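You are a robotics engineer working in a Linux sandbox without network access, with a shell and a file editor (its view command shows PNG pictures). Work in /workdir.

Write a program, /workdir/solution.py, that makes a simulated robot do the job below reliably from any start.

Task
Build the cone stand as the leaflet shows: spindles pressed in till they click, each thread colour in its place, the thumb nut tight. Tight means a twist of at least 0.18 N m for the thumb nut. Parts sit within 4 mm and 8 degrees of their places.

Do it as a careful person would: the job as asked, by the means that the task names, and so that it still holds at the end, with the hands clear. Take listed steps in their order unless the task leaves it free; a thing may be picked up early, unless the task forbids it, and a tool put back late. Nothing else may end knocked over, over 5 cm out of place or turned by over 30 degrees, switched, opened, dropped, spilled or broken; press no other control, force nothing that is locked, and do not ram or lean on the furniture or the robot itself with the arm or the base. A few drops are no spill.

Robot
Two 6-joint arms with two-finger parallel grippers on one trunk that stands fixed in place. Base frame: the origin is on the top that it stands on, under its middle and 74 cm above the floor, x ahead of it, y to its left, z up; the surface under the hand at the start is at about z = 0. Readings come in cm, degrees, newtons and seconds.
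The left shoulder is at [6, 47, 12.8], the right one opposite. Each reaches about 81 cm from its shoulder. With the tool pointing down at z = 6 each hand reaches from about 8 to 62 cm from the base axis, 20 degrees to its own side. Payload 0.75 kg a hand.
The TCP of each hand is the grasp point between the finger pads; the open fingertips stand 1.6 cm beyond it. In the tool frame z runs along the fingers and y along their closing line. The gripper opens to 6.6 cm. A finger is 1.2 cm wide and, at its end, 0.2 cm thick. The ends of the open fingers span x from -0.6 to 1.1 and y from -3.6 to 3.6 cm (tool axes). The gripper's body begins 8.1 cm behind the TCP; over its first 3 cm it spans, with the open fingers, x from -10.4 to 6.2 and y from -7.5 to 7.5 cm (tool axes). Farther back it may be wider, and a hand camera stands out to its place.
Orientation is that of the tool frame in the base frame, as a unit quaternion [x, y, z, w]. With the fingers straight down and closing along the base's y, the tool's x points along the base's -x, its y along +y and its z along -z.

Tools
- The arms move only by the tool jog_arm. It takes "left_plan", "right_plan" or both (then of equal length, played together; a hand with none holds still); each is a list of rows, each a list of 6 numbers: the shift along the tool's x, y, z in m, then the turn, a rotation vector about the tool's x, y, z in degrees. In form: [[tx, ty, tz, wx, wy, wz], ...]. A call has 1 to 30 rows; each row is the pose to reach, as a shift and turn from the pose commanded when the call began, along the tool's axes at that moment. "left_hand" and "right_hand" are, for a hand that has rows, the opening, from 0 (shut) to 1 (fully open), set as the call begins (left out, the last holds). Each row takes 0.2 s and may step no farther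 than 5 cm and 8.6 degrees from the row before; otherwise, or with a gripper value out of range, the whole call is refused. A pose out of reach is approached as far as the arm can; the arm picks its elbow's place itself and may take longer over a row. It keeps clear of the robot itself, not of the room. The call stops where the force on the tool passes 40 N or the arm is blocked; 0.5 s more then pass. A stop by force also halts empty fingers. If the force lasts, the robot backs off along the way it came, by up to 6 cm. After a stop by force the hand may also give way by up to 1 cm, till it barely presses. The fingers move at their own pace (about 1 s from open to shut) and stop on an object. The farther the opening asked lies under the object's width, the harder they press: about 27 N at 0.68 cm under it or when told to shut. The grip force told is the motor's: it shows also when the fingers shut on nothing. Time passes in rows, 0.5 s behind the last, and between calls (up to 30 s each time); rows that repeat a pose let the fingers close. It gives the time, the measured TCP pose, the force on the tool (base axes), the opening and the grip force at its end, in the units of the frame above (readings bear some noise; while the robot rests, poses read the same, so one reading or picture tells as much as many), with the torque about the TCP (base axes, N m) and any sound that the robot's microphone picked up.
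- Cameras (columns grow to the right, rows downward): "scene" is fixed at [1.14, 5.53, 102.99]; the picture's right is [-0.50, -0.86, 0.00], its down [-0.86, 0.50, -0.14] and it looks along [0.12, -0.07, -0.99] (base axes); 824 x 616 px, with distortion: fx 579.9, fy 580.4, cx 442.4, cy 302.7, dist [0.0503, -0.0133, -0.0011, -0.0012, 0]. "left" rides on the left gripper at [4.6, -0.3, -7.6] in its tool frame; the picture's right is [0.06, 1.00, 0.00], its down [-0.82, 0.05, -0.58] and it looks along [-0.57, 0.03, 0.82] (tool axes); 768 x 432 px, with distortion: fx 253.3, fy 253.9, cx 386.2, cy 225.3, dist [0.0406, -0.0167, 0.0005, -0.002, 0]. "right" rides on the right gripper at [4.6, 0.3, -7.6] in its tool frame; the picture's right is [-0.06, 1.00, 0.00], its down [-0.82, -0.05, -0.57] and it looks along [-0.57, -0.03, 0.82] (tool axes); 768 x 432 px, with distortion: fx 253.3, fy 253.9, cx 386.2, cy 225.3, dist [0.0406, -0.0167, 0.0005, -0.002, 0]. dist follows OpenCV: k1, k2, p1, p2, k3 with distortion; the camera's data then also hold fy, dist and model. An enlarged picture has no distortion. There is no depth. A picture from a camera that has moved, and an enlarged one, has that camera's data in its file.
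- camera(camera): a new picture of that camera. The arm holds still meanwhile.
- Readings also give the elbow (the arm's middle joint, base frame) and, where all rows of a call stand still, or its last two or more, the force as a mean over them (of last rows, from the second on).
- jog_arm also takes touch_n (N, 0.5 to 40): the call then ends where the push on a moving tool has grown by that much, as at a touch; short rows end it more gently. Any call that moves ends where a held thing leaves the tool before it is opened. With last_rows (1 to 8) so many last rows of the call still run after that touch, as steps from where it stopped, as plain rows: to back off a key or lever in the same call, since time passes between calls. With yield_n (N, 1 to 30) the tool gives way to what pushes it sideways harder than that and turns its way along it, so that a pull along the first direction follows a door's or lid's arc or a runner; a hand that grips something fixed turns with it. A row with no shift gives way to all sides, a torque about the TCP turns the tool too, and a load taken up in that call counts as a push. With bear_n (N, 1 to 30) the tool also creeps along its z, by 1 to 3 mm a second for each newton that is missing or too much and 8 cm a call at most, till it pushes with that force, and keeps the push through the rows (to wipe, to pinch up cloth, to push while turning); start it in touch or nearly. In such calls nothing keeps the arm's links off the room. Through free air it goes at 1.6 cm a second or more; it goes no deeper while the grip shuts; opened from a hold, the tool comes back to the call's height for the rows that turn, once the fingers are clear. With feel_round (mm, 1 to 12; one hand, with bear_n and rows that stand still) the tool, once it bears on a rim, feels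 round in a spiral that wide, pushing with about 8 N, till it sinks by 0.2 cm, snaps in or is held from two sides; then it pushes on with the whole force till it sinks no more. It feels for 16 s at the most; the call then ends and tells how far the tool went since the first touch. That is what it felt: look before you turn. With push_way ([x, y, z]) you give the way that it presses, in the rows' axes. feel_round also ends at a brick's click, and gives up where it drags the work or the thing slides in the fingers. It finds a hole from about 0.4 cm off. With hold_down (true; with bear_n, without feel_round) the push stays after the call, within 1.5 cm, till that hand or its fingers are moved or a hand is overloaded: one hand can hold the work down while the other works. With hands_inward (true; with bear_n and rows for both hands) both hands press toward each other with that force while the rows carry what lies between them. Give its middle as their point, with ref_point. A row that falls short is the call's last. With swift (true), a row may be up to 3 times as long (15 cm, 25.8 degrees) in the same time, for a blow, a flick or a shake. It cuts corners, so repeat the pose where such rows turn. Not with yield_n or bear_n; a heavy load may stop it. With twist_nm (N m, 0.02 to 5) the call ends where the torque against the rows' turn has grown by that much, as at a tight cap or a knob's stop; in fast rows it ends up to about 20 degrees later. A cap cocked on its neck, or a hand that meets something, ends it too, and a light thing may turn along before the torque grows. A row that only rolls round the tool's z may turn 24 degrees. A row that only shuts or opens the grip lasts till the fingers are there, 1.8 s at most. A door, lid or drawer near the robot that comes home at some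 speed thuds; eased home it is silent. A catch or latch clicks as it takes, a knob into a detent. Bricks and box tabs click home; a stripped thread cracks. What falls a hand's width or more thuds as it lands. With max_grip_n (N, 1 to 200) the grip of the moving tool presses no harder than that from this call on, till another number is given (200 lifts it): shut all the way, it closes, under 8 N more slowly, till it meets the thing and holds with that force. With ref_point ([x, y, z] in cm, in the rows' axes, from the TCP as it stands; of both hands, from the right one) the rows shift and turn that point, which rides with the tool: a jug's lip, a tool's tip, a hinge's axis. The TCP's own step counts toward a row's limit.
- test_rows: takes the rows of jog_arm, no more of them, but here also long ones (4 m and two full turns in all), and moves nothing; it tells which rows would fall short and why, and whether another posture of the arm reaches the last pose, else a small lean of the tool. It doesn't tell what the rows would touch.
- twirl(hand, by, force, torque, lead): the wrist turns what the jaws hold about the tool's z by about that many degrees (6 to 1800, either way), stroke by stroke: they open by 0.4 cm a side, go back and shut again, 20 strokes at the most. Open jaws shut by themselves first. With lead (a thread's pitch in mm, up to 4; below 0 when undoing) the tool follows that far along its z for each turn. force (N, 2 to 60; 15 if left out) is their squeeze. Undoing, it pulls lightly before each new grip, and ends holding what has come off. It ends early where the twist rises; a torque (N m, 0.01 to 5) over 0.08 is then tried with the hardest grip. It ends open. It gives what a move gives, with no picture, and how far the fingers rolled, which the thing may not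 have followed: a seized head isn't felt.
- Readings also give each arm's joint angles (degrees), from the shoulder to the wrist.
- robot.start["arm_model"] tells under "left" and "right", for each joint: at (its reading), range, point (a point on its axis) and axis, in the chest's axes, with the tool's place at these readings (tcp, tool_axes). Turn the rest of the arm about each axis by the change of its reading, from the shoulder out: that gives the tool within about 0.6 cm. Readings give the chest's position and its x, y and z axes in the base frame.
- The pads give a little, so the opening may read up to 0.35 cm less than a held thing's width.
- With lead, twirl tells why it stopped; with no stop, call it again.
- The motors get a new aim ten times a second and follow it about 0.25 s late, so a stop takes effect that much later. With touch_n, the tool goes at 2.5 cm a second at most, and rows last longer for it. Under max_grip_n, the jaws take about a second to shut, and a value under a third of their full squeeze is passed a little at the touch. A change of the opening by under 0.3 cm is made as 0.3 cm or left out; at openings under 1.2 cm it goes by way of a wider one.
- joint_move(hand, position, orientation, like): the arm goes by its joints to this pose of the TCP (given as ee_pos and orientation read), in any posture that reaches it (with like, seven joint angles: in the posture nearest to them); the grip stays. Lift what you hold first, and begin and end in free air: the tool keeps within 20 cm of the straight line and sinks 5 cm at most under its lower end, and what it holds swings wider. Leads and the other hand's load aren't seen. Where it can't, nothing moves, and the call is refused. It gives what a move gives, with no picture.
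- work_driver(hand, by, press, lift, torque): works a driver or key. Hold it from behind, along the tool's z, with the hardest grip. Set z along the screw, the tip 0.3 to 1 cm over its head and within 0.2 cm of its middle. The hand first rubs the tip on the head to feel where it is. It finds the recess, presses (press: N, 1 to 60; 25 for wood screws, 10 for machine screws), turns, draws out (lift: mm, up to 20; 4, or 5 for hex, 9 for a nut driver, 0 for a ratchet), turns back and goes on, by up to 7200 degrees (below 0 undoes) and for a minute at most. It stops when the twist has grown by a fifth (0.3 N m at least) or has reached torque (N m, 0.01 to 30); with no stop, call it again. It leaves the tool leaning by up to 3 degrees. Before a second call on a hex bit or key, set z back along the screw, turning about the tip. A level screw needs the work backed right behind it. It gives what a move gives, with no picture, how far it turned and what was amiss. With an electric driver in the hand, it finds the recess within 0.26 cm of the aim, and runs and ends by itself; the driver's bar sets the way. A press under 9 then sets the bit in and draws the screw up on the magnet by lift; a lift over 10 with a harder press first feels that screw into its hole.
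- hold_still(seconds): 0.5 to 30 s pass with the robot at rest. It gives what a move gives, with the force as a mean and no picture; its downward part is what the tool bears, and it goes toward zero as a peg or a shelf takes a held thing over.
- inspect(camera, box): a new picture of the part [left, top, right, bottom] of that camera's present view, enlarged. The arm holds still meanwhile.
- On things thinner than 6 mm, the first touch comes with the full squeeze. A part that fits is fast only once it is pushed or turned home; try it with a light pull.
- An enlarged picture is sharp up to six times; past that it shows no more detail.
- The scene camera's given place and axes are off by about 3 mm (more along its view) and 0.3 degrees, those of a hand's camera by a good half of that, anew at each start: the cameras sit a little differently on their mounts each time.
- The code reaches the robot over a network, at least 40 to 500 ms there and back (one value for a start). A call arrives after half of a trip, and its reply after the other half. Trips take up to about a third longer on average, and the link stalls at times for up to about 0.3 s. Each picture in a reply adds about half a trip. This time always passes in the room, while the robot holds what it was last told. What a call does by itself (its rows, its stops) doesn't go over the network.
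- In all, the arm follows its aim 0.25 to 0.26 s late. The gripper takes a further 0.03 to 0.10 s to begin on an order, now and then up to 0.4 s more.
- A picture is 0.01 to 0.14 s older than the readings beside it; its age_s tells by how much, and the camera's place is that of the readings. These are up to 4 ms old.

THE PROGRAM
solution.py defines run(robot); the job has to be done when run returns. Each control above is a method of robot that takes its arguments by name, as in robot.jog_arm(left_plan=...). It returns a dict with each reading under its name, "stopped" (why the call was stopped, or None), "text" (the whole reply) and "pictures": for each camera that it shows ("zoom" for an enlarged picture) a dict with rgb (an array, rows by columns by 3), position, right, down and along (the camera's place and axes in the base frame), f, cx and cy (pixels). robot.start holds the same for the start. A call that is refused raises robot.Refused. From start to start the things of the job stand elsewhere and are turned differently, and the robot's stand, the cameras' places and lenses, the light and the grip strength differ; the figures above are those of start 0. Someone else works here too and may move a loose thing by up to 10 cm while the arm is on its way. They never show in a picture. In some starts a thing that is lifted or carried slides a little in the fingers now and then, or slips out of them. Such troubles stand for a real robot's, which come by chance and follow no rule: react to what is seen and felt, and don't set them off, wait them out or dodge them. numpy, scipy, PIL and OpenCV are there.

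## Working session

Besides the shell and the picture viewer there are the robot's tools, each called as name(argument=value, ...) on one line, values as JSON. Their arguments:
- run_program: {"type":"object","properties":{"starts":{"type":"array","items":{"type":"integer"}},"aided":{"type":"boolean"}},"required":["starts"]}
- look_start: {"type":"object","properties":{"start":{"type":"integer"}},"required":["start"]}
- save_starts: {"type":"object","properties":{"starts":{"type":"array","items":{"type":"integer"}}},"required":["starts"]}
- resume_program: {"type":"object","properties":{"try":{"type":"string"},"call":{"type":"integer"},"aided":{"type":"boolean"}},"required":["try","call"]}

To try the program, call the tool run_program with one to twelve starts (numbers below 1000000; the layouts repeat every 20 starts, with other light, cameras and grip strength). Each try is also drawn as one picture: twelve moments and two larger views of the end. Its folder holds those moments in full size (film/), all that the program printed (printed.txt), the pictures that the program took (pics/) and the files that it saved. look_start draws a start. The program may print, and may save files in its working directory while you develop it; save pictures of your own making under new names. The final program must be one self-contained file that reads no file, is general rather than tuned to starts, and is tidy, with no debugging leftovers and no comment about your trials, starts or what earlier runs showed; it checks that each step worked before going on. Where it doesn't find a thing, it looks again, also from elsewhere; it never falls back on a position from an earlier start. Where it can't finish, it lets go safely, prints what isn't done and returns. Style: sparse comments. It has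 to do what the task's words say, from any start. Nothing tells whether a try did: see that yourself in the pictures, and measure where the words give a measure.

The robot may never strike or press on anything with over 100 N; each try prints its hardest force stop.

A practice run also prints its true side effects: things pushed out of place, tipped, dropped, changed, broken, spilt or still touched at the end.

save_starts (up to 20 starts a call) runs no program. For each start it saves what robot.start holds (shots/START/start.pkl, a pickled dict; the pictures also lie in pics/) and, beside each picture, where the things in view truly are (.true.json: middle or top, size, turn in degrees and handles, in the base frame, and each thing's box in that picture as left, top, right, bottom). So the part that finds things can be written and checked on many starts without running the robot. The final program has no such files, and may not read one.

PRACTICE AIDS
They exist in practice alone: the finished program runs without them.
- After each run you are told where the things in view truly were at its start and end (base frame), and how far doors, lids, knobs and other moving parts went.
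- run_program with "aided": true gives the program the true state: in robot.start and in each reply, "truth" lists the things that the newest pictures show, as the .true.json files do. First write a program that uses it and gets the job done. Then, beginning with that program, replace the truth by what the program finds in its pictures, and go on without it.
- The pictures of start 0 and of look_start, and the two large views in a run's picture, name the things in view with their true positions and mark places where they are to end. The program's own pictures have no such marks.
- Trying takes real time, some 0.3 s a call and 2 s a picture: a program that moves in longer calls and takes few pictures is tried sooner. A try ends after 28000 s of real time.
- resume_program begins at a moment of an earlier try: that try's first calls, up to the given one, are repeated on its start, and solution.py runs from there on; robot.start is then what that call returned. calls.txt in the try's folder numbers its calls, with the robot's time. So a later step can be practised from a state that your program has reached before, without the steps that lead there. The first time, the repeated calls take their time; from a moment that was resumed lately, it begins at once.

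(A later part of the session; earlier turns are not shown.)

```bash
cd /workdir && cat src/d_arm.py src/e_room.py
```

```text
# ---------------------------------------------------------------- arms

UPPER_ARM, ELBOW_BEND, FOREARM, WRIST = 30.6, 11.23, 30.0, 19.97
LOWEST = np.array([-76, -100, 20, -165, 14, -170])  # the waist stops short of the robot's own body
HIGHEST = np.array([76, 66, 172, 165, 121, 170])
FRICTION = np.array([0.27, 0.55, 0.45, 0.06, 0.08, 0.2])
UNFELT = np.array([0.04, 0.05, 0.06, 0.03, 0.03, 0.2])
GIVE = np.array([0, 0.19, 0.28, 0, 0, 0])  # degrees for each N m
WIDEST = 6.6
LEEWAY = 6.3  # how far the upper arm may lean out toward the wall on the right


def wrist_point(u):
    """The wrist's distance from the waist's axis and its height over the shoulder."""
    a, b = np.radians([u[1] + ELBOW_BEND, u[1] + u[2]])
    return UPPER_ARM * np.sin(a) + FOREARM * np.sin(b), UPPER_ARM * np.cos(a) + FOREARM * np.cos(b)


def fold(out, up):
    """Shoulder and elbow angles that put the wrist there."""
    bend = np.arccos(np.clip((out ** 2 + up ** 2 - UPPER_ARM ** 2 - FOREARM ** 2) / (2 * UPPER_ARM * FOREARM), -1, 1))
    rise = np.arctan2(out, up) - np.arctan2(FOREARM * np.sin(bend), UPPER_ARM + FOREARM * np.cos(bend))
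    return np.degrees(rise) - ELBOW_BEND, np.degrees(bend) + ELBOW_BEND


class Arm:
    """Keeps the joint readings u, and a model of where the tool truly is for them."""

    def __init__(self, robot, name):
        self.robot, self.name = robot, name
        self.side = 1 if name == 'left' else -1
        self.shoulder = np.add(robot.start['chest position'], (6, 47 * self.side, 0))
        self.offsets, self.shift, self.fix = np.zeros(6), np.zeros(3), np.eye(4)
        self.slack = np.zeros(6)
        self.held = self.grasp = self.width = self.pushed = None
        self.clicked = False
        self.leeway = LEEWAY if name == 'right' else 40
        self.failures = []  # postures at which something went wrong
        self.read(robot.start)
        self.lens = View(robot.start['pictures'][name])
        self.told_mount = inv(self.forward(self.u)) @ self.lens.T
        self.mount = self.told_mount.copy()
        self.home = np.array([-12 * self.side, -25, 105, 0, 85, 0.0])

    def forward(self, u):
        out, up = wrist_point(u)
        R = spin(u[0]) @ spin(u[1] + u[2], 1) @ spin(u[3]) @ spin(u[4], 1) @ spin(u[5])
        return pose(self.shoulder + put(spin(u[0]), (out, 0, up)) + WRIST * R[:3, 2], R)

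    def inverse(self, T):
        wrist = T[:3, 3] - WRIST * T[:3, 2] - self.shoulder
        waist, (shoulder, elbow) = heading_of(wrist), fold(norm(wrist[:2]), wrist[2])
        M = spin(-shoulder - elbow, 1) @ spin(-waist) @ T
        return np.array([waist, shoulder, elbow, heading_of(M[:2, 2]), angle_of(M[:3, 2], UP),
                         heading_of((-M[2, 0], M[2, 1]))])

    def tool_at(self, u):
        return pose(self.shift) @ self.forward(u + self.offsets) @ self.fix

    def joints_for(self, T):
        return self.inverse(pose(-self.shift) @ T @ inv(self.fix)) - self.offsets

    @property
    def tool(self):
        return self.tool_at(self.u)

    def elbow_room(self, u):
        return self.leeway + UPPER_ARM * np.sin(np.radians(u[:2] + self.offsets[:2])).prod()

    def reaches(self, u):
        return (u > LOWEST).all() and (u < HIGHEST).all() and u[2] + self.offsets[2] > ELBOW_BEND + 5 and self.elbow_room(u) > 0

    def strain(self, T):
        """How awkward the posture for T is; infinite out of reach."""
        u = self.joints_for(T)
        if not self.reaches(u):
            return np.inf
        spare = np.r_[np.minimum(u - LOWEST, HIGHEST - u), 2 * self.elbow_room(u)]
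        cramps = np.r_[(62 - u[2]) / 14, (35 - u[4]) / 20, 1.4 - spare / (3, 4, 8, 8, 5, 8, 3)]
        failed = sum(abs(u - other).max() < 12 for other in self.failures)
        return (np.maximum(cramps, 0) ** 2).sum() + (u[3] / 90) ** 2 + (u[5] / 120) ** 2 + 3 * failed

    def bones(self, u):
        """Points along the middle of the upper arm and the forearm."""
        a = np.radians(u[1] + ELBOW_BEND)
        elbow = UPPER_ARM * np.array([np.sin(a), 0, np.cos(a)])
        out, up = wrist_point(u)
        return self.shoulder + put(spin(u[0]), np.r_[np.linspace(elbow / 2, elbow, 4), np.linspace(elbow, (out, 0, up), 9)])

    def read(self, reply):
        self.reply = reply
        self.u = self.inverse(pose(reply[self.name + '_ee_pos'],
                                   Rotation.from_quat(reply[self.name + '_orientation']).as_matrix()))
        self.gap = reply[self.name + '_finger_gap']
        self.force, self.squeeze = np.array(reply[self.name + '_contact_force']), reply[self.name + '_grasp_force']
        self.clicked |= any(sound in reply.get('text', '') for sound in ('snap', 'click'))
        self.follow()

    def follow(self):
        if self.held:
            self.held.T = self.tool @ inv(self.grasp)

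    def aim(self, u, slack):
        """The command that brings the soft joints to rest at u, given the way each last turned."""
        return self.forward(u + np.array([0, -0.02 * wrist_point(u)[0], -0.58, 0, -0.12, 0]) + FRICTION * slack)

    def rows(self, path):
        """Rows for as much of the path as one call takes, and the way each joint has last turned at its postures."""
        rest, slack = self.u if self.pushed is None else self.pushed, self.slack
        back = inv(self.aim(rest, slack))
        poses, slacks = [np.eye(4)], []
        for u in path:
            turning = abs(u - rest) > UNFELT
            rest, slack = np.where(turning, u, rest), np.where(turning, np.sign(u - rest), slack)
            A, B = poses[-1], back @ self.aim(rest, slack)
            count = int(max(norm((B - A)[:3, 3]) / 4.9, norm(angles(inv(A) @ B)) / 8.5)) + 1
            if len(poses) + count > 31:
                break
            poses += [between(A, B, (k + 1) / count) for k in range(count)]
            slacks.append(slack)
        return [(T[:3, 3] / 100).tolist() + angles(T).tolist() for T in poses[1:]], slacks

    def play(self, path, gap=None, touching=False, **options):
        """Runs through the joint readings of the path; says why if it was stopped.

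        A touching tool may end short of the path's end, and the next move sets out from that end.
        """
        if gap is not None:
            options[self.name + '_hand'] = float(np.clip(gap / WIDEST, 0, 1))
        while len(path):
            rows, slacks = self.rows(path)
            part, path = np.split(np.array(path), [len(slacks)])
            before = self.u, self.slack  #dev
            try:
                self.read(self.robot.jog_arm(**{self.name + '_plan': rows}, **options))
            except self.robot.Refused as error:
                raise Trouble('a move was refused: %s' % error)
            DEV.keep('moves', (self.name, before, part, slacks[-1], self.u, options, {k: v for k, v in self.reply.items() if k != 'pictures'}))  #dev
            DEV.heard(self)  #dev
            stopped = self.reply['stopped']
            self.slack = slacks[norm(part - self.u, axis=1).argmin() if stopped else -1]
            self.pushed = part[-1] if touching and not stopped else None
            if self.held and (self.gap < 0.6 or 'left the tool' in str(stopped)):
                raise self.dropped()
            if stopped:
                return stopped

    def dropped(self):
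        thing, self.held = self.held, None
        thing.T = raised(thing.T, MAT - thing.corners[:, 2].min())
        return Lost(thing)

    def paced(self, at, pace):
        """Rows along the joint path at(0..1), about pace cm apart, that ease in and out."""
        shares = np.linspace(0, 1, 41)
        poses = [self.forward(at(s)) for s in shares]
        steps = [max(norm(A[:3, 3] - B[:3, 3]), 0.5 * norm(angles(inv(A) @ B))) + 1e-6 for A, B in zip(poses, poses[1:])]
        count = int(sum(steps) / pace * 1.2) + 2
        eased = np.cumsum(np.minimum(np.minimum(np.arange(count) + 1, (count - np.arange(count)) ** 1.5 / 2), 2.5))
        eased = np.interp(eased / eased[-1] * sum(steps), np.r_[0, np.cumsum(steps)], shares)
        return [at(s) for s in eased]

    def straight(self, T, pace=1.5):
        start = self.tool
        return self.paced(lambda share: self.joints_for(between(start, T, share)), pace)

    def slide(self, T, pace=1.5, **options):
        path = self.straight(T, pace)
        if not all((u > LOWEST - 5).all() and (u < HIGHEST + 4).all() for u in path):
            raise Trouble('a straight move is out of reach')
        return self.play(path, **options)

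    def rates(self, point):
        """How a point of the tool shifts and how the tool turns for a degree of each joint."""
        T = self.tool
        moved = [self.tool_at(self.u + step) for step in 0.1 * np.eye(6)]
        return np.array([np.r_[put(M, point) - put(T, point), angles(M @ inv(T))] for M in moved]).T / 0.1

    def steered(self, T, point):
        """Readings that put a point of the tool where it is at T, if possible without the sticky waist and elbow."""
        miss = np.r_[put(T, point) - put(self.tool, point), angles(T @ inv(self.tool))]
        rates, weights = self.rates(point) * (0, 1, 0, 1, 1, 1), np.repeat((200, 1), 3)
        step = np.linalg.lstsq(rates * weights[:, None], miss * weights, rcond=None)[0]
        return self.u + step if norm((miss - rates @ step)[3:]) < 2 else self.joints_for(T)

    def trim(self, T, point, within=0.1, tries=2):
        """Brings a point of the tool onto its place at T, in height only roughly."""
        for _ in range(tries):
            miss = put(T, point) - put(self.tool, point)
            DEV.note('  trim', miss, angles(T @ inv(self.tool)))  #dev
            if norm(miss[:2]) < within and abs(miss[2]) < 0.2:
                break
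            self.play([self.steered(raised(T, -miss[2] * (abs(miss[2]) < 0.2)), point)] * 2)

    def creep(self, T, point):
        """A short step toward T that adds to the push of the steps before it."""
        start = self.u if self.pushed is None else self.pushed
        self.play([start + self.steered(T, point) - self.u] * 2, touching=True)

    def relax(self):
        if self.pushed is not None:
            self.play(np.linspace(self.pushed, self.u, 3)[1:])

    def bear(self, T, point, newtons):
        """Presses straight down with a point of the tool, which keeps its place at T but for the height."""
        u = self.joints_for(raised(T, put(self.tool, point)[2] - put(T, point)[2]))
        u = u - GIVE * newtons * np.degrees(self.rates(point)[2]) / 100
        self.play(np.linspace(self.u if self.pushed is None else self.pushed, u, 4)[1:], touching=True)

    def jaws(self, gap, **options):
        touching = self.pushed is not None
        self.play([self.pushed if touching else self.u] * 3, gap, touching, **options)

    def trust(self, view):
        """Corrects the model by the true pose of the camera in its latest view."""
        self.fix = self.fix @ inv(self.tool) @ view.T @ inv(self.mount)
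        self.follow()

    def screens(self):
        upper = pose(self.shoulder) @ spin(self.u[0]) @ spin(self.u[1] + ELBOW_BEND, 1)
        lower = upper @ pose(UPPER_ARM * UP) @ spin(self.u[2] - ELBOW_BEND, 1)
        return [(hand_solid(round(self.gap, 1)), self.tool, 0.25), (LIMB, upper, 0), (LIMB, lower, 0)]

    def cloud(self):
        sleeve = lathe((-3, 3), (0, 4.5), (3, 3), sides=6)
        return np.vstack([put(self.tool, hand_solid(round(self.gap)).cloud), (self.bones(self.u)[:, None] + sleeve).reshape(-1, 3)])

    @property
    def load(self):
        return self.held and (self.held.kind.solid, self.grasp)

    def look(self, points=None):
        """A picture by the hand's camera, enlarged round the points if there are any."""
        self.lens.T = self.tool @ self.mount
        frame = None if points is None else zoom_box(self.lens, points)
        if frame:
            reply = self.robot.inspect(camera=self.name, box=frame)
        else:
            reply = self.robot.camera(camera=self.name)
        DEV.truth = reply.get('truth', [])  #dev
        view = View(reply['pictures']['zoom' if frame else self.name])
        self.u = self.inverse(view.T @ inv(self.told_mount))
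        self.follow()
        view.T, view.mount, view.hand = self.tool @ self.mount, self.mount, hand_solid(round(self.gap, 1))
        return view


def zoom_box(view, points):
    uv = np.clip(view.project(points), 0, view.size)
    half = np.maximum((uv.max(0) - uv.min(0)) / 2, view.size / 9)
    half = view.size * (half / view.size).max()
    if half[0] < 0.42 * view.size[0]:
        centre = np.clip((uv.max(0) + uv.min(0)) / 2, half, view.size - half)
        return [int(v) for v in np.r_[centre - half, centre + half]]


# ---------------------------------------------------------------- the room and ways through it

SWEEP = np.array([1, 1, 1, 0.5, 0.5, 0.4])


def explore(start, goal, advance):
    """Grows a tree of free moves from each end, toward random postures, till they meet. Gives waypoints or None."""
    random, trees = np.random.default_rng(), ([[start]], [[goal]])
    low, high = np.maximum(np.minimum(start, goal) - 35, LOWEST), np.minimum(np.maximum(start, goal) + 35, HIGHEST)
    for count in range(500):
        target, tips = random.uniform(low, high), [None, None]
        for side in (count % 2, 1 - count % 2):
            near = min(trees[side], key=lambda branch: norm((branch[-1] - target) * SWEEP))
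            target = advance(near[-1], target)
            tips[side] = near + [target]
            trees[side].append(tips[side])
        if np.allclose(tips[0][-1], tips[1][-1]):
            way, short = tips[0] + tips[1][-2::-1], [start]
            while len(way) > 1:
                way = way[next((k for k in range(len(way) - 1, 1, -1) if np.allclose(advance(way[0], way[k]), way[k])), 1):]
                short.append(way[0])
            DEV.note('  explored', count, len(short))  #dev
            return short


class Room:
    """The arms and everything they must keep clear of."""

    def __init__(self, robot):
        self.robot = robot
        self.arms = [Arm(robot, 'left'), Arm(robot, 'right')]
        self.things, self.mat = [], None
        self.misses = []  # kinds and places at which a close look found nothing
        self.scene_shift, self.first_scene, self.changes = np.zeros(3), None, None
        self.furniture = [(TRUNK, np.eye(4))] + [(ARM_FOOT, pose(arm.shoulder * (1, 1, 0))) for arm in self.arms]

    def other(self, arm):
        return self.arms[arm is self.arms[0]]

    def all(self, kind):
        return [thing for thing in self.things if thing.kind is kind]

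    @property
    def base(self):
        return self.all(BASE)[0]

    def riders(self, carrier):
        return [each for thing in self.things if thing.carrier is carrier for each in [thing] + self.riders(thing)]

    def loose(self, kind):
        return [thing for thing in self.all(kind) if thing not in self.riders(self.base)]

    def move(self, thing, T):
        change = T @ inv(thing.T)
        for each in [thing] + self.riders(thing):
            each.T = change @ each.T

    def floors(self, point):
        """The heights of what a part over the point may rest on: the mat, the bare table or the base."""
        off_mat, off_base = self.mat.beyond(point).max(), self.base.beyond(point).max()
        holds = {MAT: off_mat < 1 and off_base > -1, 0: off_mat > 0.5, MAT + PLATE: off_base < 0.5}
        return [height for height in holds if holds[height]]

    def scene(self):
        reply = self.robot.camera(camera='scene')
        DEV.truth = reply.get('truth', [])  #dev
        view = View(reply['pictures']['scene'])
        view.T = pose(self.scene_shift) @ view.T
        covered = np.zeros(view.image.shape, np.float32)
        for solid, T, _ in self.arms[0].screens() + self.arms[1].screens():
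            cv2.fillConvexPoly(covered, cv2.convexHull(view.project(put(T, solid.corners)).astype(np.int32)), (1, 1, 1))
        shades = np.where(covered, np.nan, np.log(view.image + 10))
        self.first_scene = shades if self.first_scene is None else np.where(np.isnan(self.first_scene), shades, self.first_scene)
        change = shades - self.first_scene
        self.changes = view, np.nan_to_num(np.minimum(abs(change - np.nanmedian(change, (0, 1))).max(2) / 0.15, 1), nan=0.6)
        return view

    def novelty(self, points):
        """How much the scene camera's picture of the points has changed since the start, from 0 to 1."""
        view, changes = self.changes
        uv = view.project(points)
        return np.where(view.shows(uv), view.sample(uv[None], changes)[0], 0.6).mean()

    def screens(self, but=()):
        return ([(thing.kind.solid, thing.T, 0.1) for thing in self.things if thing not in but]
                + [screen for arm in self.arms if arm not in but for screen in arm.screens()] + [(TRUNK, np.eye(4), 0.3)])

    def solids(self, but=()):
        solids = self.furniture + [(thing.kind.solid, thing.T) for thing in self.things if thing not in but]
        if self.mat:
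            invaded = CLUTTER.distance(self.mat.T, np.array([thing.middle for thing in self.things])) < 3
            solids += [(RESTS, self.mat.T)] + [(CLUTTER, self.mat.T)] * (not invaded)
        return solids

    def taken(self, point, but=()):
        return any(solid.distance(T, point[None]) < 0.3 for solid, T in self.solids(but) if solid not in (RESTS, CLUTTER))

    def cloud(self, arm=None, but=()):
        """Surface points of all things, and of the arm that is not this one."""
        points = [put(T, solid.cloud) for solid, T in self.solids(but)]
        return np.vstack(points + [self.other(arm).cloud()] if arm else points)

    def clearance(self, arm, u, gap, cloud, load=None, floor=MAT):
        """The room left round the arm at u, and round its load: a solid with the tool's pose in its frame."""
        T, hand = arm.tool_at(u), hand_solid(round(gap, 1))
        heights = put(T, hand.corners)[:, 2] - floor
        high = cloud[cloud[:, 2] > 9]
        room = [hand.distance(T, cloud, HAND_MARGINS), heights[2 * len(FINGER):].min() - 1,
                heights.min() + 0.6, arm.elbow_room(u) + 2.2, norm(high[:, None] - arm.bones(u)[-6:], axis=2).min() - 4.5]
        if load:
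            solid, at = load[0], T @ inv(load[1])
            room += [solid.distance(at, cloud), put(at, solid.corners)[:, 2].min() - floor]
        return min(room)

    def route(self, arm, goal):
        """Joint waypoints to the goal: up, over and down as low as leaves room, else any way round."""
        cloud, start = self.cloud(arm, [arm.held]), arm.u
        ends = [(arm.forward(u)[:3, 3], self.clearance(arm, u, arm.gap, cloud, arm.load)) for u in (start, goal)]

        def lifted(u, height, farthest):
            out = min(wrist_point(u)[0], farthest, np.sqrt(max(59.5 ** 2 - height ** 2, 0)))
            while arm.elbow_room(np.r_[u[0], fold(out, height)]) < 0.5:
                out += 1
            shift = put(spin(u[0]), (out - wrist_point(u)[0], 0, height - wrist_point(u)[1]))
            return np.clip(arm.inverse(pose(shift) @ arm.forward(u)), LOWEST, HIGHEST)

        def advance(a, b, room):
            """The last posture on the way from a to b that leaves the room, or near the ends nearly as much as they do."""
            for u in np.linspace(a, b, int(abs((b - a) * SWEEP).max() / 1.6) + 2)[1:]:
                wanted = min(room, *(spare - 0.3 + 0.05 * room * norm(arm.forward(u)[:3, 3] - end) for end, spare in ends))
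                if self.clearance(arm, u, arm.gap, cloud, arm.load) < wanted or wrist_point(u)[1] > 52:
                    break
                a = u
            return a

        ways = [[start, goal]]
        for farthest, rise in [(60, rise) for rise in (0, 3, 7, 12, 18)] + [(38, rise) for rise in (3, 10, 20)]:
            height = min(max(wrist_point(u)[1] for u in (start, goal)) + rise, 48)
            ways.append([start] + [lifted(u, height, out) for u, out in (
                (start, 60), (start, farthest), (goal, farthest), (goal, 60))] + [goal])
        for room, way in product((2.4, 1.6), ways):
            if all(np.allclose(advance(a, b, room), b) for a, b in zip(way, way[1:])):
                return way
        DEV.note('explore', np.array([e[1] for e in ends]))  #dev
        return explore(start, goal, lambda a, b: advance(a, b, 1.6))

    def travel(self, arm, goal, gap=None, alone=False):
        """Moves through free air to a tool pose or to joint readings. An idle arm in the way is parked first."""
        if np.shape(goal) == (4, 4):
            if norm(goal[:3, 3] - arm.tool[:3, 3]) > 8:
                arm.fix = np.eye(4)
            goal = arm.joints_for(goal)
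        other = self.other(arm)
        alone = alone or other.held or other.pushed is not None
        if not alone and self.clearance(arm, goal, WIDEST, other.cloud(), arm.load, -9) < 2:
            self.park(other, True)
        way = self.route(arm, goal)
        if way is None and not alone and self.park(other, True):
            way = self.route(arm, goal)
        if way is None:
            raise Trouble('no free way for the %s arm' % arm.name)
        way = np.array(way)
        along = np.r_[0, np.cumsum(norm(np.diff(way, axis=0), axis=1) + 1e-6)]
        path = arm.paced(lambda s: np.array([np.interp(s * along[-1], along, joint) for joint in way.T]), 3.0)
        stopped = arm.play(path, gap)
        if stopped or norm(arm.forward(arm.u)[:3, 3] - arm.forward(goal)[:3, 3]) > 2:
            DEV.note('travel', arm.reply['text'])  #dev
            raise Trouble('the %s arm did not get there: %s' % (arm.name, stopped))

    def park(self, arm, alone=False):
        if abs(arm.u - arm.home).max() > 5:
            self.travel(arm, arm.home, alone=alone)
            return True
```

```bash
cd /workdir && cat src/f_cal.py src/g_find.py
```

```text
# ---------------------------------------------------------------- calibration

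def fit_fingers(arm, view):
    """Places the camera on the hand by where the fingers show."""
    changes, (matched,) = align([(view, finger_edges(arm.gap), lambda D: inv(arm.told_mount) @ D[0])],
                                [(0.2, 0.2, 0.25, 0.1, 0.1, 0.1)], (0.5, 0.35, 0.2, 0.1, 0.08))
    if matched.mean() > 0.6:
        arm.mount = pose(-changes[0][:3, 3]) @ arm.told_mount
    DEV.note('fingers', arm.name, changes[0][:3, 3], matched.mean())  #dev


def sighting(arm, target, heading, tilt, distance, off_axis=16):
    """The tool pose from which the camera sees the target just over the fingertips."""
    R = lean(heading, tilt)
    return pose(target - put(R, arm.mount[:3, 3] + distance * spin(-off_axis, 1)[:3, 2]), R)


def find_camera(room, arm, view, base, slack):
    """The camera's true pose from a picture of the base, when it may be turned by up to slack degrees."""
    tone = cv2.GaussianBlur(view.tone('white'), (0, 0), 1.5)
    rim = BASE.fixed[(BASE.fixed[:, 9] == 1)]
    inner, outer = (put(inv(view.T) @ base.T, rim[:, :3] + side * 0.4 * rim[:, 6:9]) for side in (-1, 1))
    sweep = np.arange(-slack, slack + 0.1, 0.7)
    turns = turn(box(sweep, sweep, np.linspace(-slack, slack, 7) * 0.7))
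    fingers = np.zeros(tone.shape, np.float32)
    for finger in np.split(hand_solid(round(arm.gap, 1)).corners[:2 * len(FINGER)], 2):
        corners = put(inv(arm.mount), finger[finger[:, 2] > -6])
        cv2.fillConvexPoly(fingers, cv2.convexHull(view.pixels(corners).astype(np.int32)), 1)
    inner, outer = (view.pixels(np.einsum('kij,nj->kni', turns, points)) for points in (inner, outer))
    clear = view.shows(outer) & (view.sample(inner, fingers) + view.sample(outer, fingers) == 0)
    scores = np.where(clear, np.tanh(view.sample(inner, tone) - view.sample(outer, tone)), 0.4).mean(1)
    start, best = view.T, (view.T, np.zeros(1, bool))
    for _ in range(4):
        R = turns[scores.argmax()]
        scores[norm(turns - R, axis=(1, 2)) < 0.08] = -1
        view.T = start @ pose(R=R.T)
        for spread, reaches in ((1.5, (1.0, 0.7, 0.5, 0.3)), (0.7, (0.3, 0.2, 0.15))):
            M = inv(view.T) @ base.T
            edges = edges_in(view, BASE, base.T, room.screens([base, arm]))
            changes, (matched,) = align([(view, edges, lambda D: inv(D[0]) @ M)], [spread * np.repeat((1, 3), 3)], reaches)
            view.T = view.T @ changes[0]
        if share_of([matched]) > share_of([best[1]]):
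            best = view.T, matched
        if share_of([best[1]]) > 0.7:
            break
    view.T = best[0]
    return best


def calibrate(room, arm):
    """Learns the joints' offsets from pictures of the base, and gives these."""
    base = room.base
    target = put(base.T, (0, 0, PLATE))
    outward = heading_of(target - arm.shoulder)
    seen, views = [], []

    def misfit(x):
        errors = [x[:6] / 2.5, x[6:] / (0.9, 0.9, 0.3)]
        for u, T, distance in seen:
            error = inv(T) @ pose(x[6:]) @ arm.forward(u + x[:6]) @ arm.mount
            errors += [error[:3, 3] / 0.3, angles(error) / 0.5, (put(error, (0, 0, distance)) - (0, 0, distance)) / 0.15]
        return np.concatenate(errors)

    for swing, tilt, distance, off_axis in ((0, 15, 30, 22), (55, 10, 25, 18), (0, 42, 27, 16), (-50, 25, 27, 18),
                                            (15, 8, 38, 40), (25, 25, 30, 18), (-25, 15, 32, 25)):
        T = sighting(arm, target, outward + swing * arm.side, tilt, distance, off_axis)
        u = arm.joints_for(T)
        if len(seen) == 5 or not arm.reaches(u) or room.clearance(arm, u, WIDEST, room.cloud(arm)) < 2.5:
            continue
        room.travel(arm, T, WIDEST)
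        view = arm.look()
        if not seen:
            fit_fingers(arm, view)
            view.T, view.mount = arm.tool @ arm.mount, arm.mount
        T, matched = find_camera(room, arm, view, base, 8 if len(seen) < 1 else 4)
        DEV.note('cal', arm.name, swing, tilt, matched.mean(), matched.sum(), (T - arm.tool @ arm.mount)[:3, 3], angles(T @ inv(arm.tool @ arm.mount)))  #dev
        if matched.sum() > 45 and matched.mean() > 0.6:
            seen.append((arm.u, T, distance))
            views.append(view)
            x = least_squares(misfit, np.zeros(9), loss='soft_l1').x
            arm.offsets, arm.shift = x[:6], x[6:]
    DEV.note('offsets', arm.name, arm.offsets, arm.shift)  #dev
    DEV.keep('cal', (arm.name, seen, arm.mount))  #dev
    if len(seen) < 3:
        raise Trouble('the %s camera does not find the base' % arm.name)
    return views


# ---------------------------------------------------------------- finding things

def grounded(kind, R, place, floor):
    """The pose of a part that is turned as R, touches the floor and has its middle over the place."""
    T = pose(R=R) @ pose(-kind.solid.middle)
    return pose((*place[:2], floor - put(T, kind.solid.corners)[:, 2].min())) @ T


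def resting(kind, place, yaw, fallen=False, floor=MAT):
    """The pose of a part that stands or lies on its side."""
    R = spin(yaw)
    if fallen:
        z0, r0, z1, r1, _ = kind.flanks[0]
        R = R @ spin(90 + np.degrees(np.arctan2(r0 - r1, z1 - z0)), 0)
    return grounded(kind, R, place, floor)


def footings(room, view, kind, T, floor):
    """The poses that look like T in the view and in which the part would rest. The floor is for parts that stay put."""
    middle, upright = put(T, kind.solid.middle), T[2, 2] > 0.8
    if upright or not kind.round:
        axis = T[:3, abs(T[2, :3]).argmax()]
        T = about(middle, tipped(axis * np.sign(axis[2]), UP)) @ T

    def lowered(T, height):
        ray = middle - view.T[:3, 3]
        return pose(ray * (height - put(T, kind.solid.corners)[:, 2].min()) / ray[2]) @ T

    if kind in (BASE, LEAFLET, BLOCK) or kind is SPINDLE and upright:
        return [lowered(T, floor)]
    if kind is MAST:
        on_rests = RESTS.distance(room.mat.T, put(lowered(T, 0.9), kind.solid.cloud)) < 0.1
        return [lowered(T, RESTS.high[2] if on_rests else MAT)]
    found = [lowered(T, height) for height in (MAT, 0, MAT + PLATE)
             if height in room.floors(put(lowered(T, height), kind.solid.middle))]
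    place, radius = put(lowered(T, MAT / 2), kind.solid.middle), kind.solid.high[0]
    beyond = room.mat.beyond(place)
    for side in np.flatnonzero((beyond > -0.6) & (beyond.max() < radius + 2)) if upright and kind.round else ():
        outward = room.mat.T[:3, side] * np.sign(room.mat.T[:3, side] @ (place - room.mat.middle))
        run = radius + np.clip(beyond[side] - 0.2 * kind.solid.middle[2], 0, radius)
        found.append(lowered(about(middle, tipped(UP, UP + outward * MAT / run)) @ T, 0))
    return found


def refine(view, kind, T, screens, rise=0.3, tilt=0.5, reaches=(0.6, 0.4, 0.25, 0.15)):
    """Fits a part's edges, starting from T. Gives the share of them that match and its pose."""
    middle = put(T, kind.solid.middle)
    changes, matched = align([(view, edges_in(view, kind, T, screens), lambda D: inv(view.T) @ about(middle, D[0]) @ T)],
                             [(0.6, 0.6, rise, tilt, tilt, 0.01 if kind.round and T[2, 2] > 0.9 else 5)], reaches)
    return share_of(matched), about(middle, changes[0]) @ T


def visible(view, kind, T, screens):
    return in_sight(view, put(T, kind.fixed[::3, :3]), screens).mean()


def spot(room, view, kind, poses, radius, but=(), moved=False):
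    """The likeliest part of that kind round the poses that is not known yet: its merit and its pose."""
    screens, floor = room.screens(but), put(poses[0], kind.solid.corners)[:, 2].min()
    step = 0.6 if norm(kind.solid.high - kind.solid.low) > 16 and kind is not MAST else 0.35

    def doubt(T):
        middle = put(T, kind.solid.middle)
        missed = sum(other is kind and norm(place - middle) < 2.5 for other, place in room.misses)
        far = np.clip(0.012 * (room.mat.beyond(middle).max() - 5) if room.mat else 0, 0, 0.15)
        return far + 0.08 * missed + (0.3 * max(0.7 - room.novelty(put(T, kind.solid.cloud[::5])), 0) if moved else 0)

    def appraised(T):
        share, T = refine(view, kind, T, screens, *((0.05, 0.1) if kind is SPINDLE else (0.25, 2.5 if kind.round else 0.1)))
        crowded = (moved or radius > 5) and any(other.kind.solid.distance(other.T, put(T, kind.solid.cloud)) < -0.5
                                                for other in room.things if other not in but)
        return (share + outline_scores(view, kind, T, np.zeros((1, 3)), step, screens)[0]) / 2 - doubt(T) - 0.15 * crowded, T

    found = []
    scanned = sorted(scan(view, kind, poses, radius, step)[:400], key=lambda pair: 2 * doubt(pair[1]) - pair[0])
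    for T in poses[:1] * (radius < 5) + [T for _, T in scanned]:
        if len(found) == 6:
            break
        if not room.taken(put(T, kind.solid.middle), but) and visible(view, kind, T, screens) > 0.4:
            options = [appraised(F) for F in footings(room, view, kind, T, floor) if not room.taken(put(F, kind.solid.middle), but)]
            found += [likeliest(options)] if options else []
    DEV.cands = np.array([f[0] for f in sorted(found, key=lambda pair: -pair[0])])  #dev
    for merit, T in sorted(found, key=lambda pair: -pair[0])[:2]:
        if 0.45 < merit < 0.8:
            along = np.outer((-2.4, -1.2, 1.2, 2.4) if kind in (SPINDLE, MAST) and abs(T[2, 2]) < 0.5 else (), T[:3, 2])
            found += [appraised(pose(shift) @ T) for shift in np.r_[lathe((0, 2 * step), sides=4), along]]
    return likeliest(found)


def likeliest(found):
    return max(found, key=lambda pair: pair[0], default=(0, None))


PARTS = [('base', BASE, 1), ('leaflet', LEAFLET, 1), ('spindle block', BLOCK, 1), ('red cone', CONES[0], 1),
         ('yellow cone', CONES[1], 1), ('blue cone', CONES[2], 1), ('guide bar', BAR, 1), ('foam pad', PAD, 3),
         ('cone holder', HOLDER, 3), ('mast', MAST, 1), ('thumb nut', NUT, 1)]


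def stances(kind, place, any_way=False, floor=MAT):
    """The ways in which a part may rest at the place: as laid out, or in any way."""
    if kind is LEAFLET:
        return [resting(kind, place, 0, floor=0)]
    if not any_way:
        yaws = (0,) if kind.round or kind is BLOCK else (0, 180)
        return [resting(kind, place, yaw, kind is MAST, RESTS.high[2] if kind is MAST else floor) for yaw in yaws]
    if kind.round:
        fallen = range(0, 180 if kind is SPINDLE else 360, 12) if kind.flanks else ()
        return [resting(kind, place, 0, floor=floor)] * (kind is not SPINDLE) + [resting(kind, place, yaw, True, floor) for yaw in fallen]
    return [resting(kind, place, yaw, kind is MAST, floor) for yaw in range(0, 360, 5)]


def swivelled(kind, T, most):
    """T, and the poses in which the part would rest there if it had been pushed round by up to that much."""
    middle = put(T, kind.solid.middle)
    if kind.round and T[2, 2] > 0.9:
        return [T] + stances(kind, middle) * bool(T[2, 2] < 0.999)
    return [about(middle, spin(angle)) @ T for angle in sorted(range(-most, most + 1, 5), key=abs)]


def survey(room, views, least, any_way=False, parts=PARTS):
    """Adds the parts that are still unknown and show in the views. Gives the names of those that stay unknown."""
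    missing = []
    for name, kind, count in parts:
        for _ in range(count - len(room.all(kind))):
            place, radius = ((50, 0), 18) if kind is LEAFLET else ((26, 0), 44)
            merit, T = likeliest([spot(room, view, kind, stances(kind, place, any_way), radius) for view in views])
            if merit < least:
                missing.append(name)
                break
            DEV.note('found', name, merit, put(T, kind.solid.middle), heading_of(T[:3, 0]), DEV.cands[:3])  #dev
            room.things.append(Thing(name, kind, T))
            if kind is BLOCK:
                block = room.things[-1]
                room.things += [Thing('spindle', SPINDLE, block.T @ pose(hole), block) for hole in BLOCK_HOLES]
    return missing


def overview(room, arm, first=()):
    """Pictures of the first places and of the arm's side of the table by its own camera."""
    for target in [*first, *(np.array([x, y * arm.side, 0]) for x, y in ((32, 24), (12, 22), (38, 5)))]:
        poses = [sighting(arm, target, heading, tilt, 32) for heading in range(0, 360, 20) for tilt in (0, 15, 30, 45)]
        cloud = room.cloud(arm)
        for T in sorted(poses, key=lambda T: arm.strain(T) + T[2, 2] * 4)[:12]:
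            if arm.strain(T) < 9 and room.clearance(arm, arm.joints_for(T), WIDEST, cloud) > 2:
                with suppress(Trouble):
                    room.travel(arm, T, WIDEST)
                yield arm.look()
                break


def refresh(room, view):
    """Follows the loose things that have been moved, as far as the view shows them."""
    held = [arm.held for arm in room.arms]
    for thing in room.things:
        kind, screens = thing.kind, room.screens([thing])
        if thing.carrier or thing in held or kind is LEAFLET or visible(view, kind, thing.T, screens) < 0.5:
            continue
        if refine(view, kind, thing.T, screens, reaches=(0.6, 0.4, 0.25))[0] > 0.5:
            continue
        merit, T = spot(room, view, kind, swivelled(kind, thing.T, 30), 12, [thing] + room.riders(thing), True)
        DEV.note('refresh', thing.name, merit, T is not None and (T - thing.T)[:3, 3])  #dev
        if merit > 0.75 and norm(put(T, kind.solid.middle) - thing.middle) > 1.5:
            room.move(thing, T)


def looks_round(room, place):
    """Pictures of the table: by the scene camera with the arms out of the way, then by the free hands' cameras."""
    for arm in room.arms:
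        room.park(arm)
    yield room.scene()
    for arm in sorted(room.arms, key=lambda arm: norm(arm.shoulder - place)):
        if not arm.held:
            yield from overview(room, arm, [place])
            room.park(arm)


def look_again(room, thing):
    """Finds a thing that has been moved or has fallen: the pose on which the views agree best."""
    kind, own, base = thing.kind, [thing] + room.riders(thing), room.base
    if kind is SPINDLE:
        stays = [room.all(BLOCK)[0].T @ pose(hole) for hole in BLOCK_HOLES] + [base.T @ pose((*hole, SPINDLE_FOOT + 0.4)) for hole in HOLES]
        stays += [thing.T] * bool(thing.T[2, 2] < 0.8)
    else:
        stays = [thing.T]
    searches = [([T], 1.5, False) for T in stays] + [(stances(kind, thing.middle, True), 14, True)]
    if kind is not SPINDLE:
        searches += [(stances(kind, room.mat.middle), 46, True)]
    if kind.round:
        searches += [(stances(kind, base.middle, True, MAT + PLATE), 12, True)]
    views, guesses = [], []
    for view in looks_round(room, thing.middle):
        refresh(room, view)
        screens = room.screens(own)
        for T, moved, merits in guesses:
            if visible(view, kind, T, screens) > 0.6:
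                merits.append(spot(room, view, kind, [T], 1.5, own, moved)[0])
        for poses, radius, moved in searches + [(stances(kind, room.mat.middle, True), 44, True)] * (not views):
            merit, T = spot(room, view, kind, poses, radius, own, moved)
            if merit: DEV.note('again', thing.name, radius, len(poses), DEV.cands, merit, put(T, kind.solid.middle), T[:3, 2], room.novelty(put(T, kind.solid.cloud[::5])))  #dev
            if merit > 0.55:
                guesses.append((T, moved, [merit] + [spot(room, other, kind, [T], 1.5, own, moved)[0] for other, hiding in views
                                                     if visible(other, kind, T, hiding) > 0.6]))
            if merit > 0.85:
                break
        views.append((view, screens))
        rating, T = likeliest([((sum(merits) + max(merits) + 0.4) / (len(merits) + 2), T) for T, _, merits in guesses])
        DEV.note('rating', rating, rating and put(T, kind.solid.middle))  #dev
        if rating > 0.7:
            break
    if rating > 0.52 and (kind is not BASE or norm((T - thing.T)[:2]) > 1.5):
        room.move(thing, T)
```

```bash
cd /workdir && cat src/h_pick.py
```

```text
# ---------------------------------------------------------------- grasping

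PINCH = np.array([0.45, 0, 0.9])
HOVER = 5.5


class Grip:
    """A way to hold a part: the tool's pose in the part's frame."""

    def __init__(self, kind, point, width, heading, tilt, cost):
        self.T = pose(point) @ lean(heading, tilt) @ pose(-PINCH)
        self.T = raised(self.T, max(0, (0.5 if kind is NUT else 0.25) - put(self.T, FINGER)[:, 2].min()))
        self.centred = norm(point[:2]) < 1
        self.width, self.cost = width, cost + (abs(tilt) / 30) ** 1.5 + (tilt < 0)
        self.openings = {min(width + 1.3, WIDEST): 1.5, min(width + 2.2, WIDEST): 0}
        self.fits = hand_solid(round(max(self.openings), 1)).distance(self.T, kind.solid.cloud, HAND_MARGINS) > 0.15


@lru_cache(None)
def grips(kind):
    tilts = (0, 10, 20, 28, 35, 42, 50, 57, 64, 70, -10, -20, -30, -40, -50, -60) + (78, 86, 95, -70, -80, -95) * bool(kind.flanks)
    if kind is BAR:
        spots = [((0, 0, 0.6), 2.6, 0, 0), ((-3.5, 0, 0.6), 1.3, 0, 0)]
        spots += [((-6.4, y, 0.6), 1.8, 90, abs(y) / 4) for y in (-2.8, 2.8, -6.8, 6.8)]
        found = [Grip(kind, point, width, heading + back, tilt, cost)
                 for point, width, heading, cost in spots for back in (0, 180) for tilt in tilts]
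    else:
        heights, width = {SPINDLE: ((4.0, 5.5, 7.0), 1.0), PAD: ((0.5,), 5.6), HOLDER: ((3.2, 3.9), 2.8), MAST: ((13.5, 12, 15, 17), 1.4),
                          NUT: ((1.0,), 2.6)}.get(kind, ((6.6,), 4.4))
        found = [Grip(kind, (0, 0, height), width, 0, tilt, k) for k, height in enumerate(heights) for tilt in tilts]
    return [grip for grip in found if grip.fits]


def floor_under(thing):
    return np.clip(thing.corners[:, 2].min(), 0, MAT)


def pick_poses(thing, grip):
    """The poses of the tool for a grip, each with the pose from which it comes."""
    kind, floor = thing.kind, floor_under(thing)
    for end, S in product([thing.T] + [thing.T @ kind.flip] * (kind is SPINDLE and not thing.carrier), kind.spins):
        T = end @ S @ grip.T
        if T[2, 2] < -0.3 and abs(T[2, 1]) < 0.3:
            T = raised(T, np.clip(floor + 0.2 - put(T, FINGER)[:, 2].min(), 0, 0.6))
            yield T, T @ pose((0, 0, -HOVER)), raised(T, 3.5)


class Seat:
    """Where a part goes: its pose on a carrier, and how far it slides on from the mouth."""

    def __init__(self, carrier, place, entry, drops=(0.0,)):
        self.carrier, self.place, self.entry, self.drops = carrier, place, entry, drops

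    @property
    def T(self):
        return self.carrier.T @ self.place

    def above(self, T, height):
        return pose(height * self.carrier.T[:3, 2]) @ T

    def height_of(self, thing):
        return (thing.T[:3, 3] - self.T[:3, 3]) @ self.carrier.T[:3, 2]


def place_poses(kind, seat, grasp, drop=0.0):
    """The seated poses of the tool, each with the poses that it passes."""
    for S in kind.spins:
        T = seat.T @ S @ grasp
        yield seat.above(T, drop), seat.above(T, seat.entry + 2), seat.above(T, drop) @ pose((0, 0, -4))


def easiest(room, arm, options, opening, cloud, floor, limit=np.inf):
    """The option, a list of poses, with least strain and most room: (cost, its first pose)."""
    best = limit, None
    for strain, poses in options:
        if strain >= best[0]:
            break
        clear = 9
        for T in poses:
            clear = min(clear, room.clearance(arm, arm.joints_for(T), opening, cloud, floor=floor))
            if clear < 0.3:
                break
        if clear >= 0.3 and strain + 3 * max(0, 0.8 - clear) < best[0]:
            best = strain + 3 * max(0, 0.8 - clear), poses[0]
    return best


def by_strain(arm, options):
    options = [(max(arm.strain(T) for T in poses), poses) for poses in options]
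    return sorted((option for option in options if option[0] < np.inf), key=lambda option: option[0])


def placing(room, arm, kind, seat, grasp, opening, cloud, limit=np.inf):
    """The best way to seat a part: (cost, the tool's seated pose, the height over it at which to let go)."""
    best = limit, None, 0
    for drop in seat.drops:
        options = by_strain(arm, place_poses(kind, seat, grasp, drop))
        cost, T = easiest(room, arm, options, opening, cloud, MAT - 0.2, best[0] - drop)
        if T is not None:
            best = cost + drop, seat.above(T, -drop), drop
    return best


def plan(room, things, seat, limit):
    """The best way under the limit to take one of the things to the seat: its cost and (thing, arm, grip, opening, pose)."""
    kind, clouds = things[0].kind, {thing: room.cloud(but=[thing]) for thing in things}
    choices = []
    for arm, grip in product(room.arms, [grip for grip in grips(kind) if grip.cost < limit and (grip.centred or not seat.entry)]):
        places = by_strain(arm, place_poses(kind, seat, grip.T))
        for thing in things if places else ():
            picks = by_strain(arm, pick_poses(thing, grip))
            for opening, extra in grip.openings.items() if picks else ():
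                choices.append((grip.cost + extra + picks[0][0] + places[0][0], thing, arm, grip, opening, picks))
    best = None
    for bound, thing, arm, grip, opening, picks in sorted(choices, key=lambda choice: choice[0]):
        if bound >= limit:
            break
        cost = grip.cost + grip.openings[opening]
        more, T = easiest(room, arm, picks, opening, clouds[thing], floor_under(thing), limit - cost)
        if T is not None:
            cost += more
            more, at, _ = placing(room, arm, kind, seat, grip.T, min(grip.width + 1, WIDEST), clouds[thing], limit - cost)
            if at is not None:
                limit, best = cost + more, (thing, arm, grip, opening, T)
    return limit, best


def free_places(room, thing, R=None):
    """Seats on the mat with room for the thing, the roomiest and nearest first. It is tilted as R, else as it would rest."""
    kind, cloud = thing.kind, put(inv(room.mat.T), room.cloud(but=[thing]))
    cloud = cloud[cloud[:, 2] < 3]
    if R is None:
        R = resting(kind, (0, 0), 0, kind in (SPINDLE, MAST) or bool(kind.flanks) and thing.T[2, 2] < 0.6)
    places = []
    for yaw in [0] if kind.round and R[2, 2] > 0.999 else range(0, 360, 30):
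        stance = grounded(kind, spin(yaw) @ R, (0, 0), MAT)
        half = abs(put(stance, kind.solid.corners)[:, :2]).max(0)
        for place in box(range(-12, 13, 3), range(-30, 31, 3), (0,)):
            T = pose(place) @ stance
            if (abs(place[:2]) + np.minimum(half, 4) < BOARD.solid.high[:2] - 0.5).all():
                spare = kind.solid.distance(T, cloud)
                if spare > 1.5 and not room.taken(put(room.mat.T, place + 1.5 * UP), [thing]):
                    places.append((norm((put(room.mat.T, place) - thing.middle)[:2]) - 10 * spare, T))
    return [Seat(room.mat, T, 0) for _, T in sorted(places, key=lambda pair: pair[0])]


@contextmanager
def supposing(poses):
    present = {thing: thing.T for thing in poses}
    for thing in poses:
        thing.T = poses[thing]
    yield
    for thing in poses:
        thing.T = present[thing]


def stopover(room, thing, seat, later=()):
    """A place to which the thing can be taken now, and from which to its seat when things stand as they will later."""
    cloud = room.cloud(but=[thing])
    if all(easiest(room, arm, by_strain(arm, pick_poses(thing, grip)), min(grip.openings), cloud, floor_under(thing), 20)[1] is None
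           for grip, arm in product(grips(thing.kind), room.arms)):
        return None
    places = free_places(room, thing)
    best = 30, None
    for batch in (places[k::len(places) // 30 + 1] for k in range(len(places) // 30 + 1)):
        onward = []
        for place in batch:
            with supposing({**dict(later), thing: place.T}):
                onward.append(plan(room, [thing], seat, 12)[0])
        for k in np.argsort(np.floor(onward), kind='stable')[:sum(np.array(onward) < 12)][:12]:
            cost, way = plan(room, [thing], batch[k], best[0] - onward[k] - 1)
            if way:
                best = cost + onward[k], batch[k]
        if best[1]:
            DEV.cost = best[0]  #dev
            return best[1]


def sight(room, view, thing, radius):
    """The pose within the radius in which the thing matches the view best: the share of its edges that do, and the pose."""
    kind, screens, reaches = thing.kind, room.screens([thing]), (0.4, 0.25, 0.12, 0.08)
    found = []
    for guess in [thing.T] + [thing.T @ kind.flip] * (kind is MAST):
        merit, seen = spot(room, view, kind, swivelled(kind, guess, 15), radius, [thing])
        if merit > 0.4:
            for T in footings(room, view, kind, seen, thing.corners[:, 2].min()):
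                aslant = 0.8 < T[2, 2] < 0.999
                found.append(refine(view, kind, T, screens, 0.05 if kind in (SPINDLE, MAST) else 0.2, 3 if aslant else 0.1, reaches))
            share, T = refine(view, kind, seen, screens, 0.4, 8, reaches)
            found += [(share - 0.15, T)] * (kind is not SPINDLE)
            DEV.cands = np.array([merit] + [x for f in found for x in (f[0], visible(view, kind, f[1], screens))])  #dev

    def evidence(share, T):
        return (share - 0.55) * visible(view, kind, T, screens) + 0.03 * (T[:3, 2] @ thing.T[:3, 2] > 0)

    return max(found, key=lambda pair: evidence(*pair), default=(0, None))


def locate(room, arm, thing):
    """Finds the thing again with the hand's camera; whether it did."""
    near = (thing.corners[:, None] + box((-2.5, 2.5), (-2.5, 2.5), (0,))).reshape(-1, 3)
    for radius, points in ((4 if thing.kind is MAST else 2.5, near), (13, None)):
        view = arm.look(points)
        share, T = sight(room, view, thing, radius)
        if share: DEV.note('locate', thing.name, DEV.cands, 'moved', (T - thing.T)[:3, 3], 'z', T[2, 3], 'tilt', angle_of(T[:3, 2], UP)); refine(view, thing.kind, T, room.screens([thing]), 0.01, 0.01, (0.08,)); DEV.shot(thing.name)  #dev
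        if share > 0.5:
            thing.T = T
            return True
    room.misses.append((thing.kind, thing.middle))
    thing.carrier = None
    return False


def close_on(arm, T, width, squeeze):
    """Goes in to T and shuts the fingers; whether they have met something that wide."""
    arm.slide(T @ pose((0, 0, -2.2)))
    arm.trim(T @ pose((0, 0, -2.2)), PINCH, 0.2, 1)
    arm.slide(T, 0.7)
    if arm.force[2] > 9:  # the fingertips stand on the table
        T = raised(T, np.clip(put(arm.tool, PINCH)[2] - put(T, PINCH)[2] + 0.15, 0.1, 0.5))
        arm.play([arm.joints_for(raised(T, 0.3))] * 2)
    arm.trim(T, PINCH, 0.1, 3)
    DEV.note('  at', put(arm.tool, PINCH) - put(T, PINCH), 'F', arm.force)  #dev
    if norm(put(arm.tool, PINCH) - put(T, PINCH)) > 0.7:
        return False
    arm.jaws(0, max_grip_n=squeeze)
    return width - 0.8 < arm.gap < width + 0.6


def pick(room, things, seat):
    """Takes one of the things with a grip that suits the seat. Gives the arm, or None if there is no such grip."""
    for attempt in range(4):
        cost, choice = plan(room, things, seat, 20)
        if not choice:
            return None
        thing, arm, grip, opening, T = choice
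        DEV.note('plan', thing.name, arm.name, cost, opening, 'tilt', angle_of(grip.T[:3, 2], -UP), 'at', put(grip.T, PINCH), arm.joints_for(T))  #dev
        room.travel(arm, T @ pose((0, 0, -HOVER)), opening)
        before, middle = thing.T, thing.middle
        if not locate(room, arm, thing):
            raise Lost(thing)
        T = thing.T @ inv(before) @ T
        if norm(thing.middle - middle) < 1.3 and norm(angles(thing.T @ inv(before))) < 5 + 4 * attempt and arm.strain(T) < np.inf:
            break
    else:
        raise Trouble('the %s does not keep still' % thing.name)
    if not close_on(arm, T, grip.width, 12 if thing.kind is PAD else 200):
        arm.failures.append(arm.joints_for(T))
        arm.jaws(opening)
        arm.slide(T @ pose((0, 0, -HOVER)))
        raise Trouble('the fingers missed the %s' % thing.name)
    if thing.T[:3, 2] @ (T @ inv(grip.T))[:3, 2] < 0:
        thing.T = thing.T @ thing.kind.flip
    miss = put(inv(T), put(arm.tool, PINCH)) - PINCH
    DEV.note('grip', thing.name, arm.gap, grip.width, miss, arm.squeeze)  #dev
    arm.held, arm.grasp, arm.width = thing, inv(thing.T) @ T @ pose(miss * (1, 0, 1)), arm.gap
    thing.carrier = None
    arm.slide(raised(arm.tool, 3.5), 1.0)
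    return arm
```

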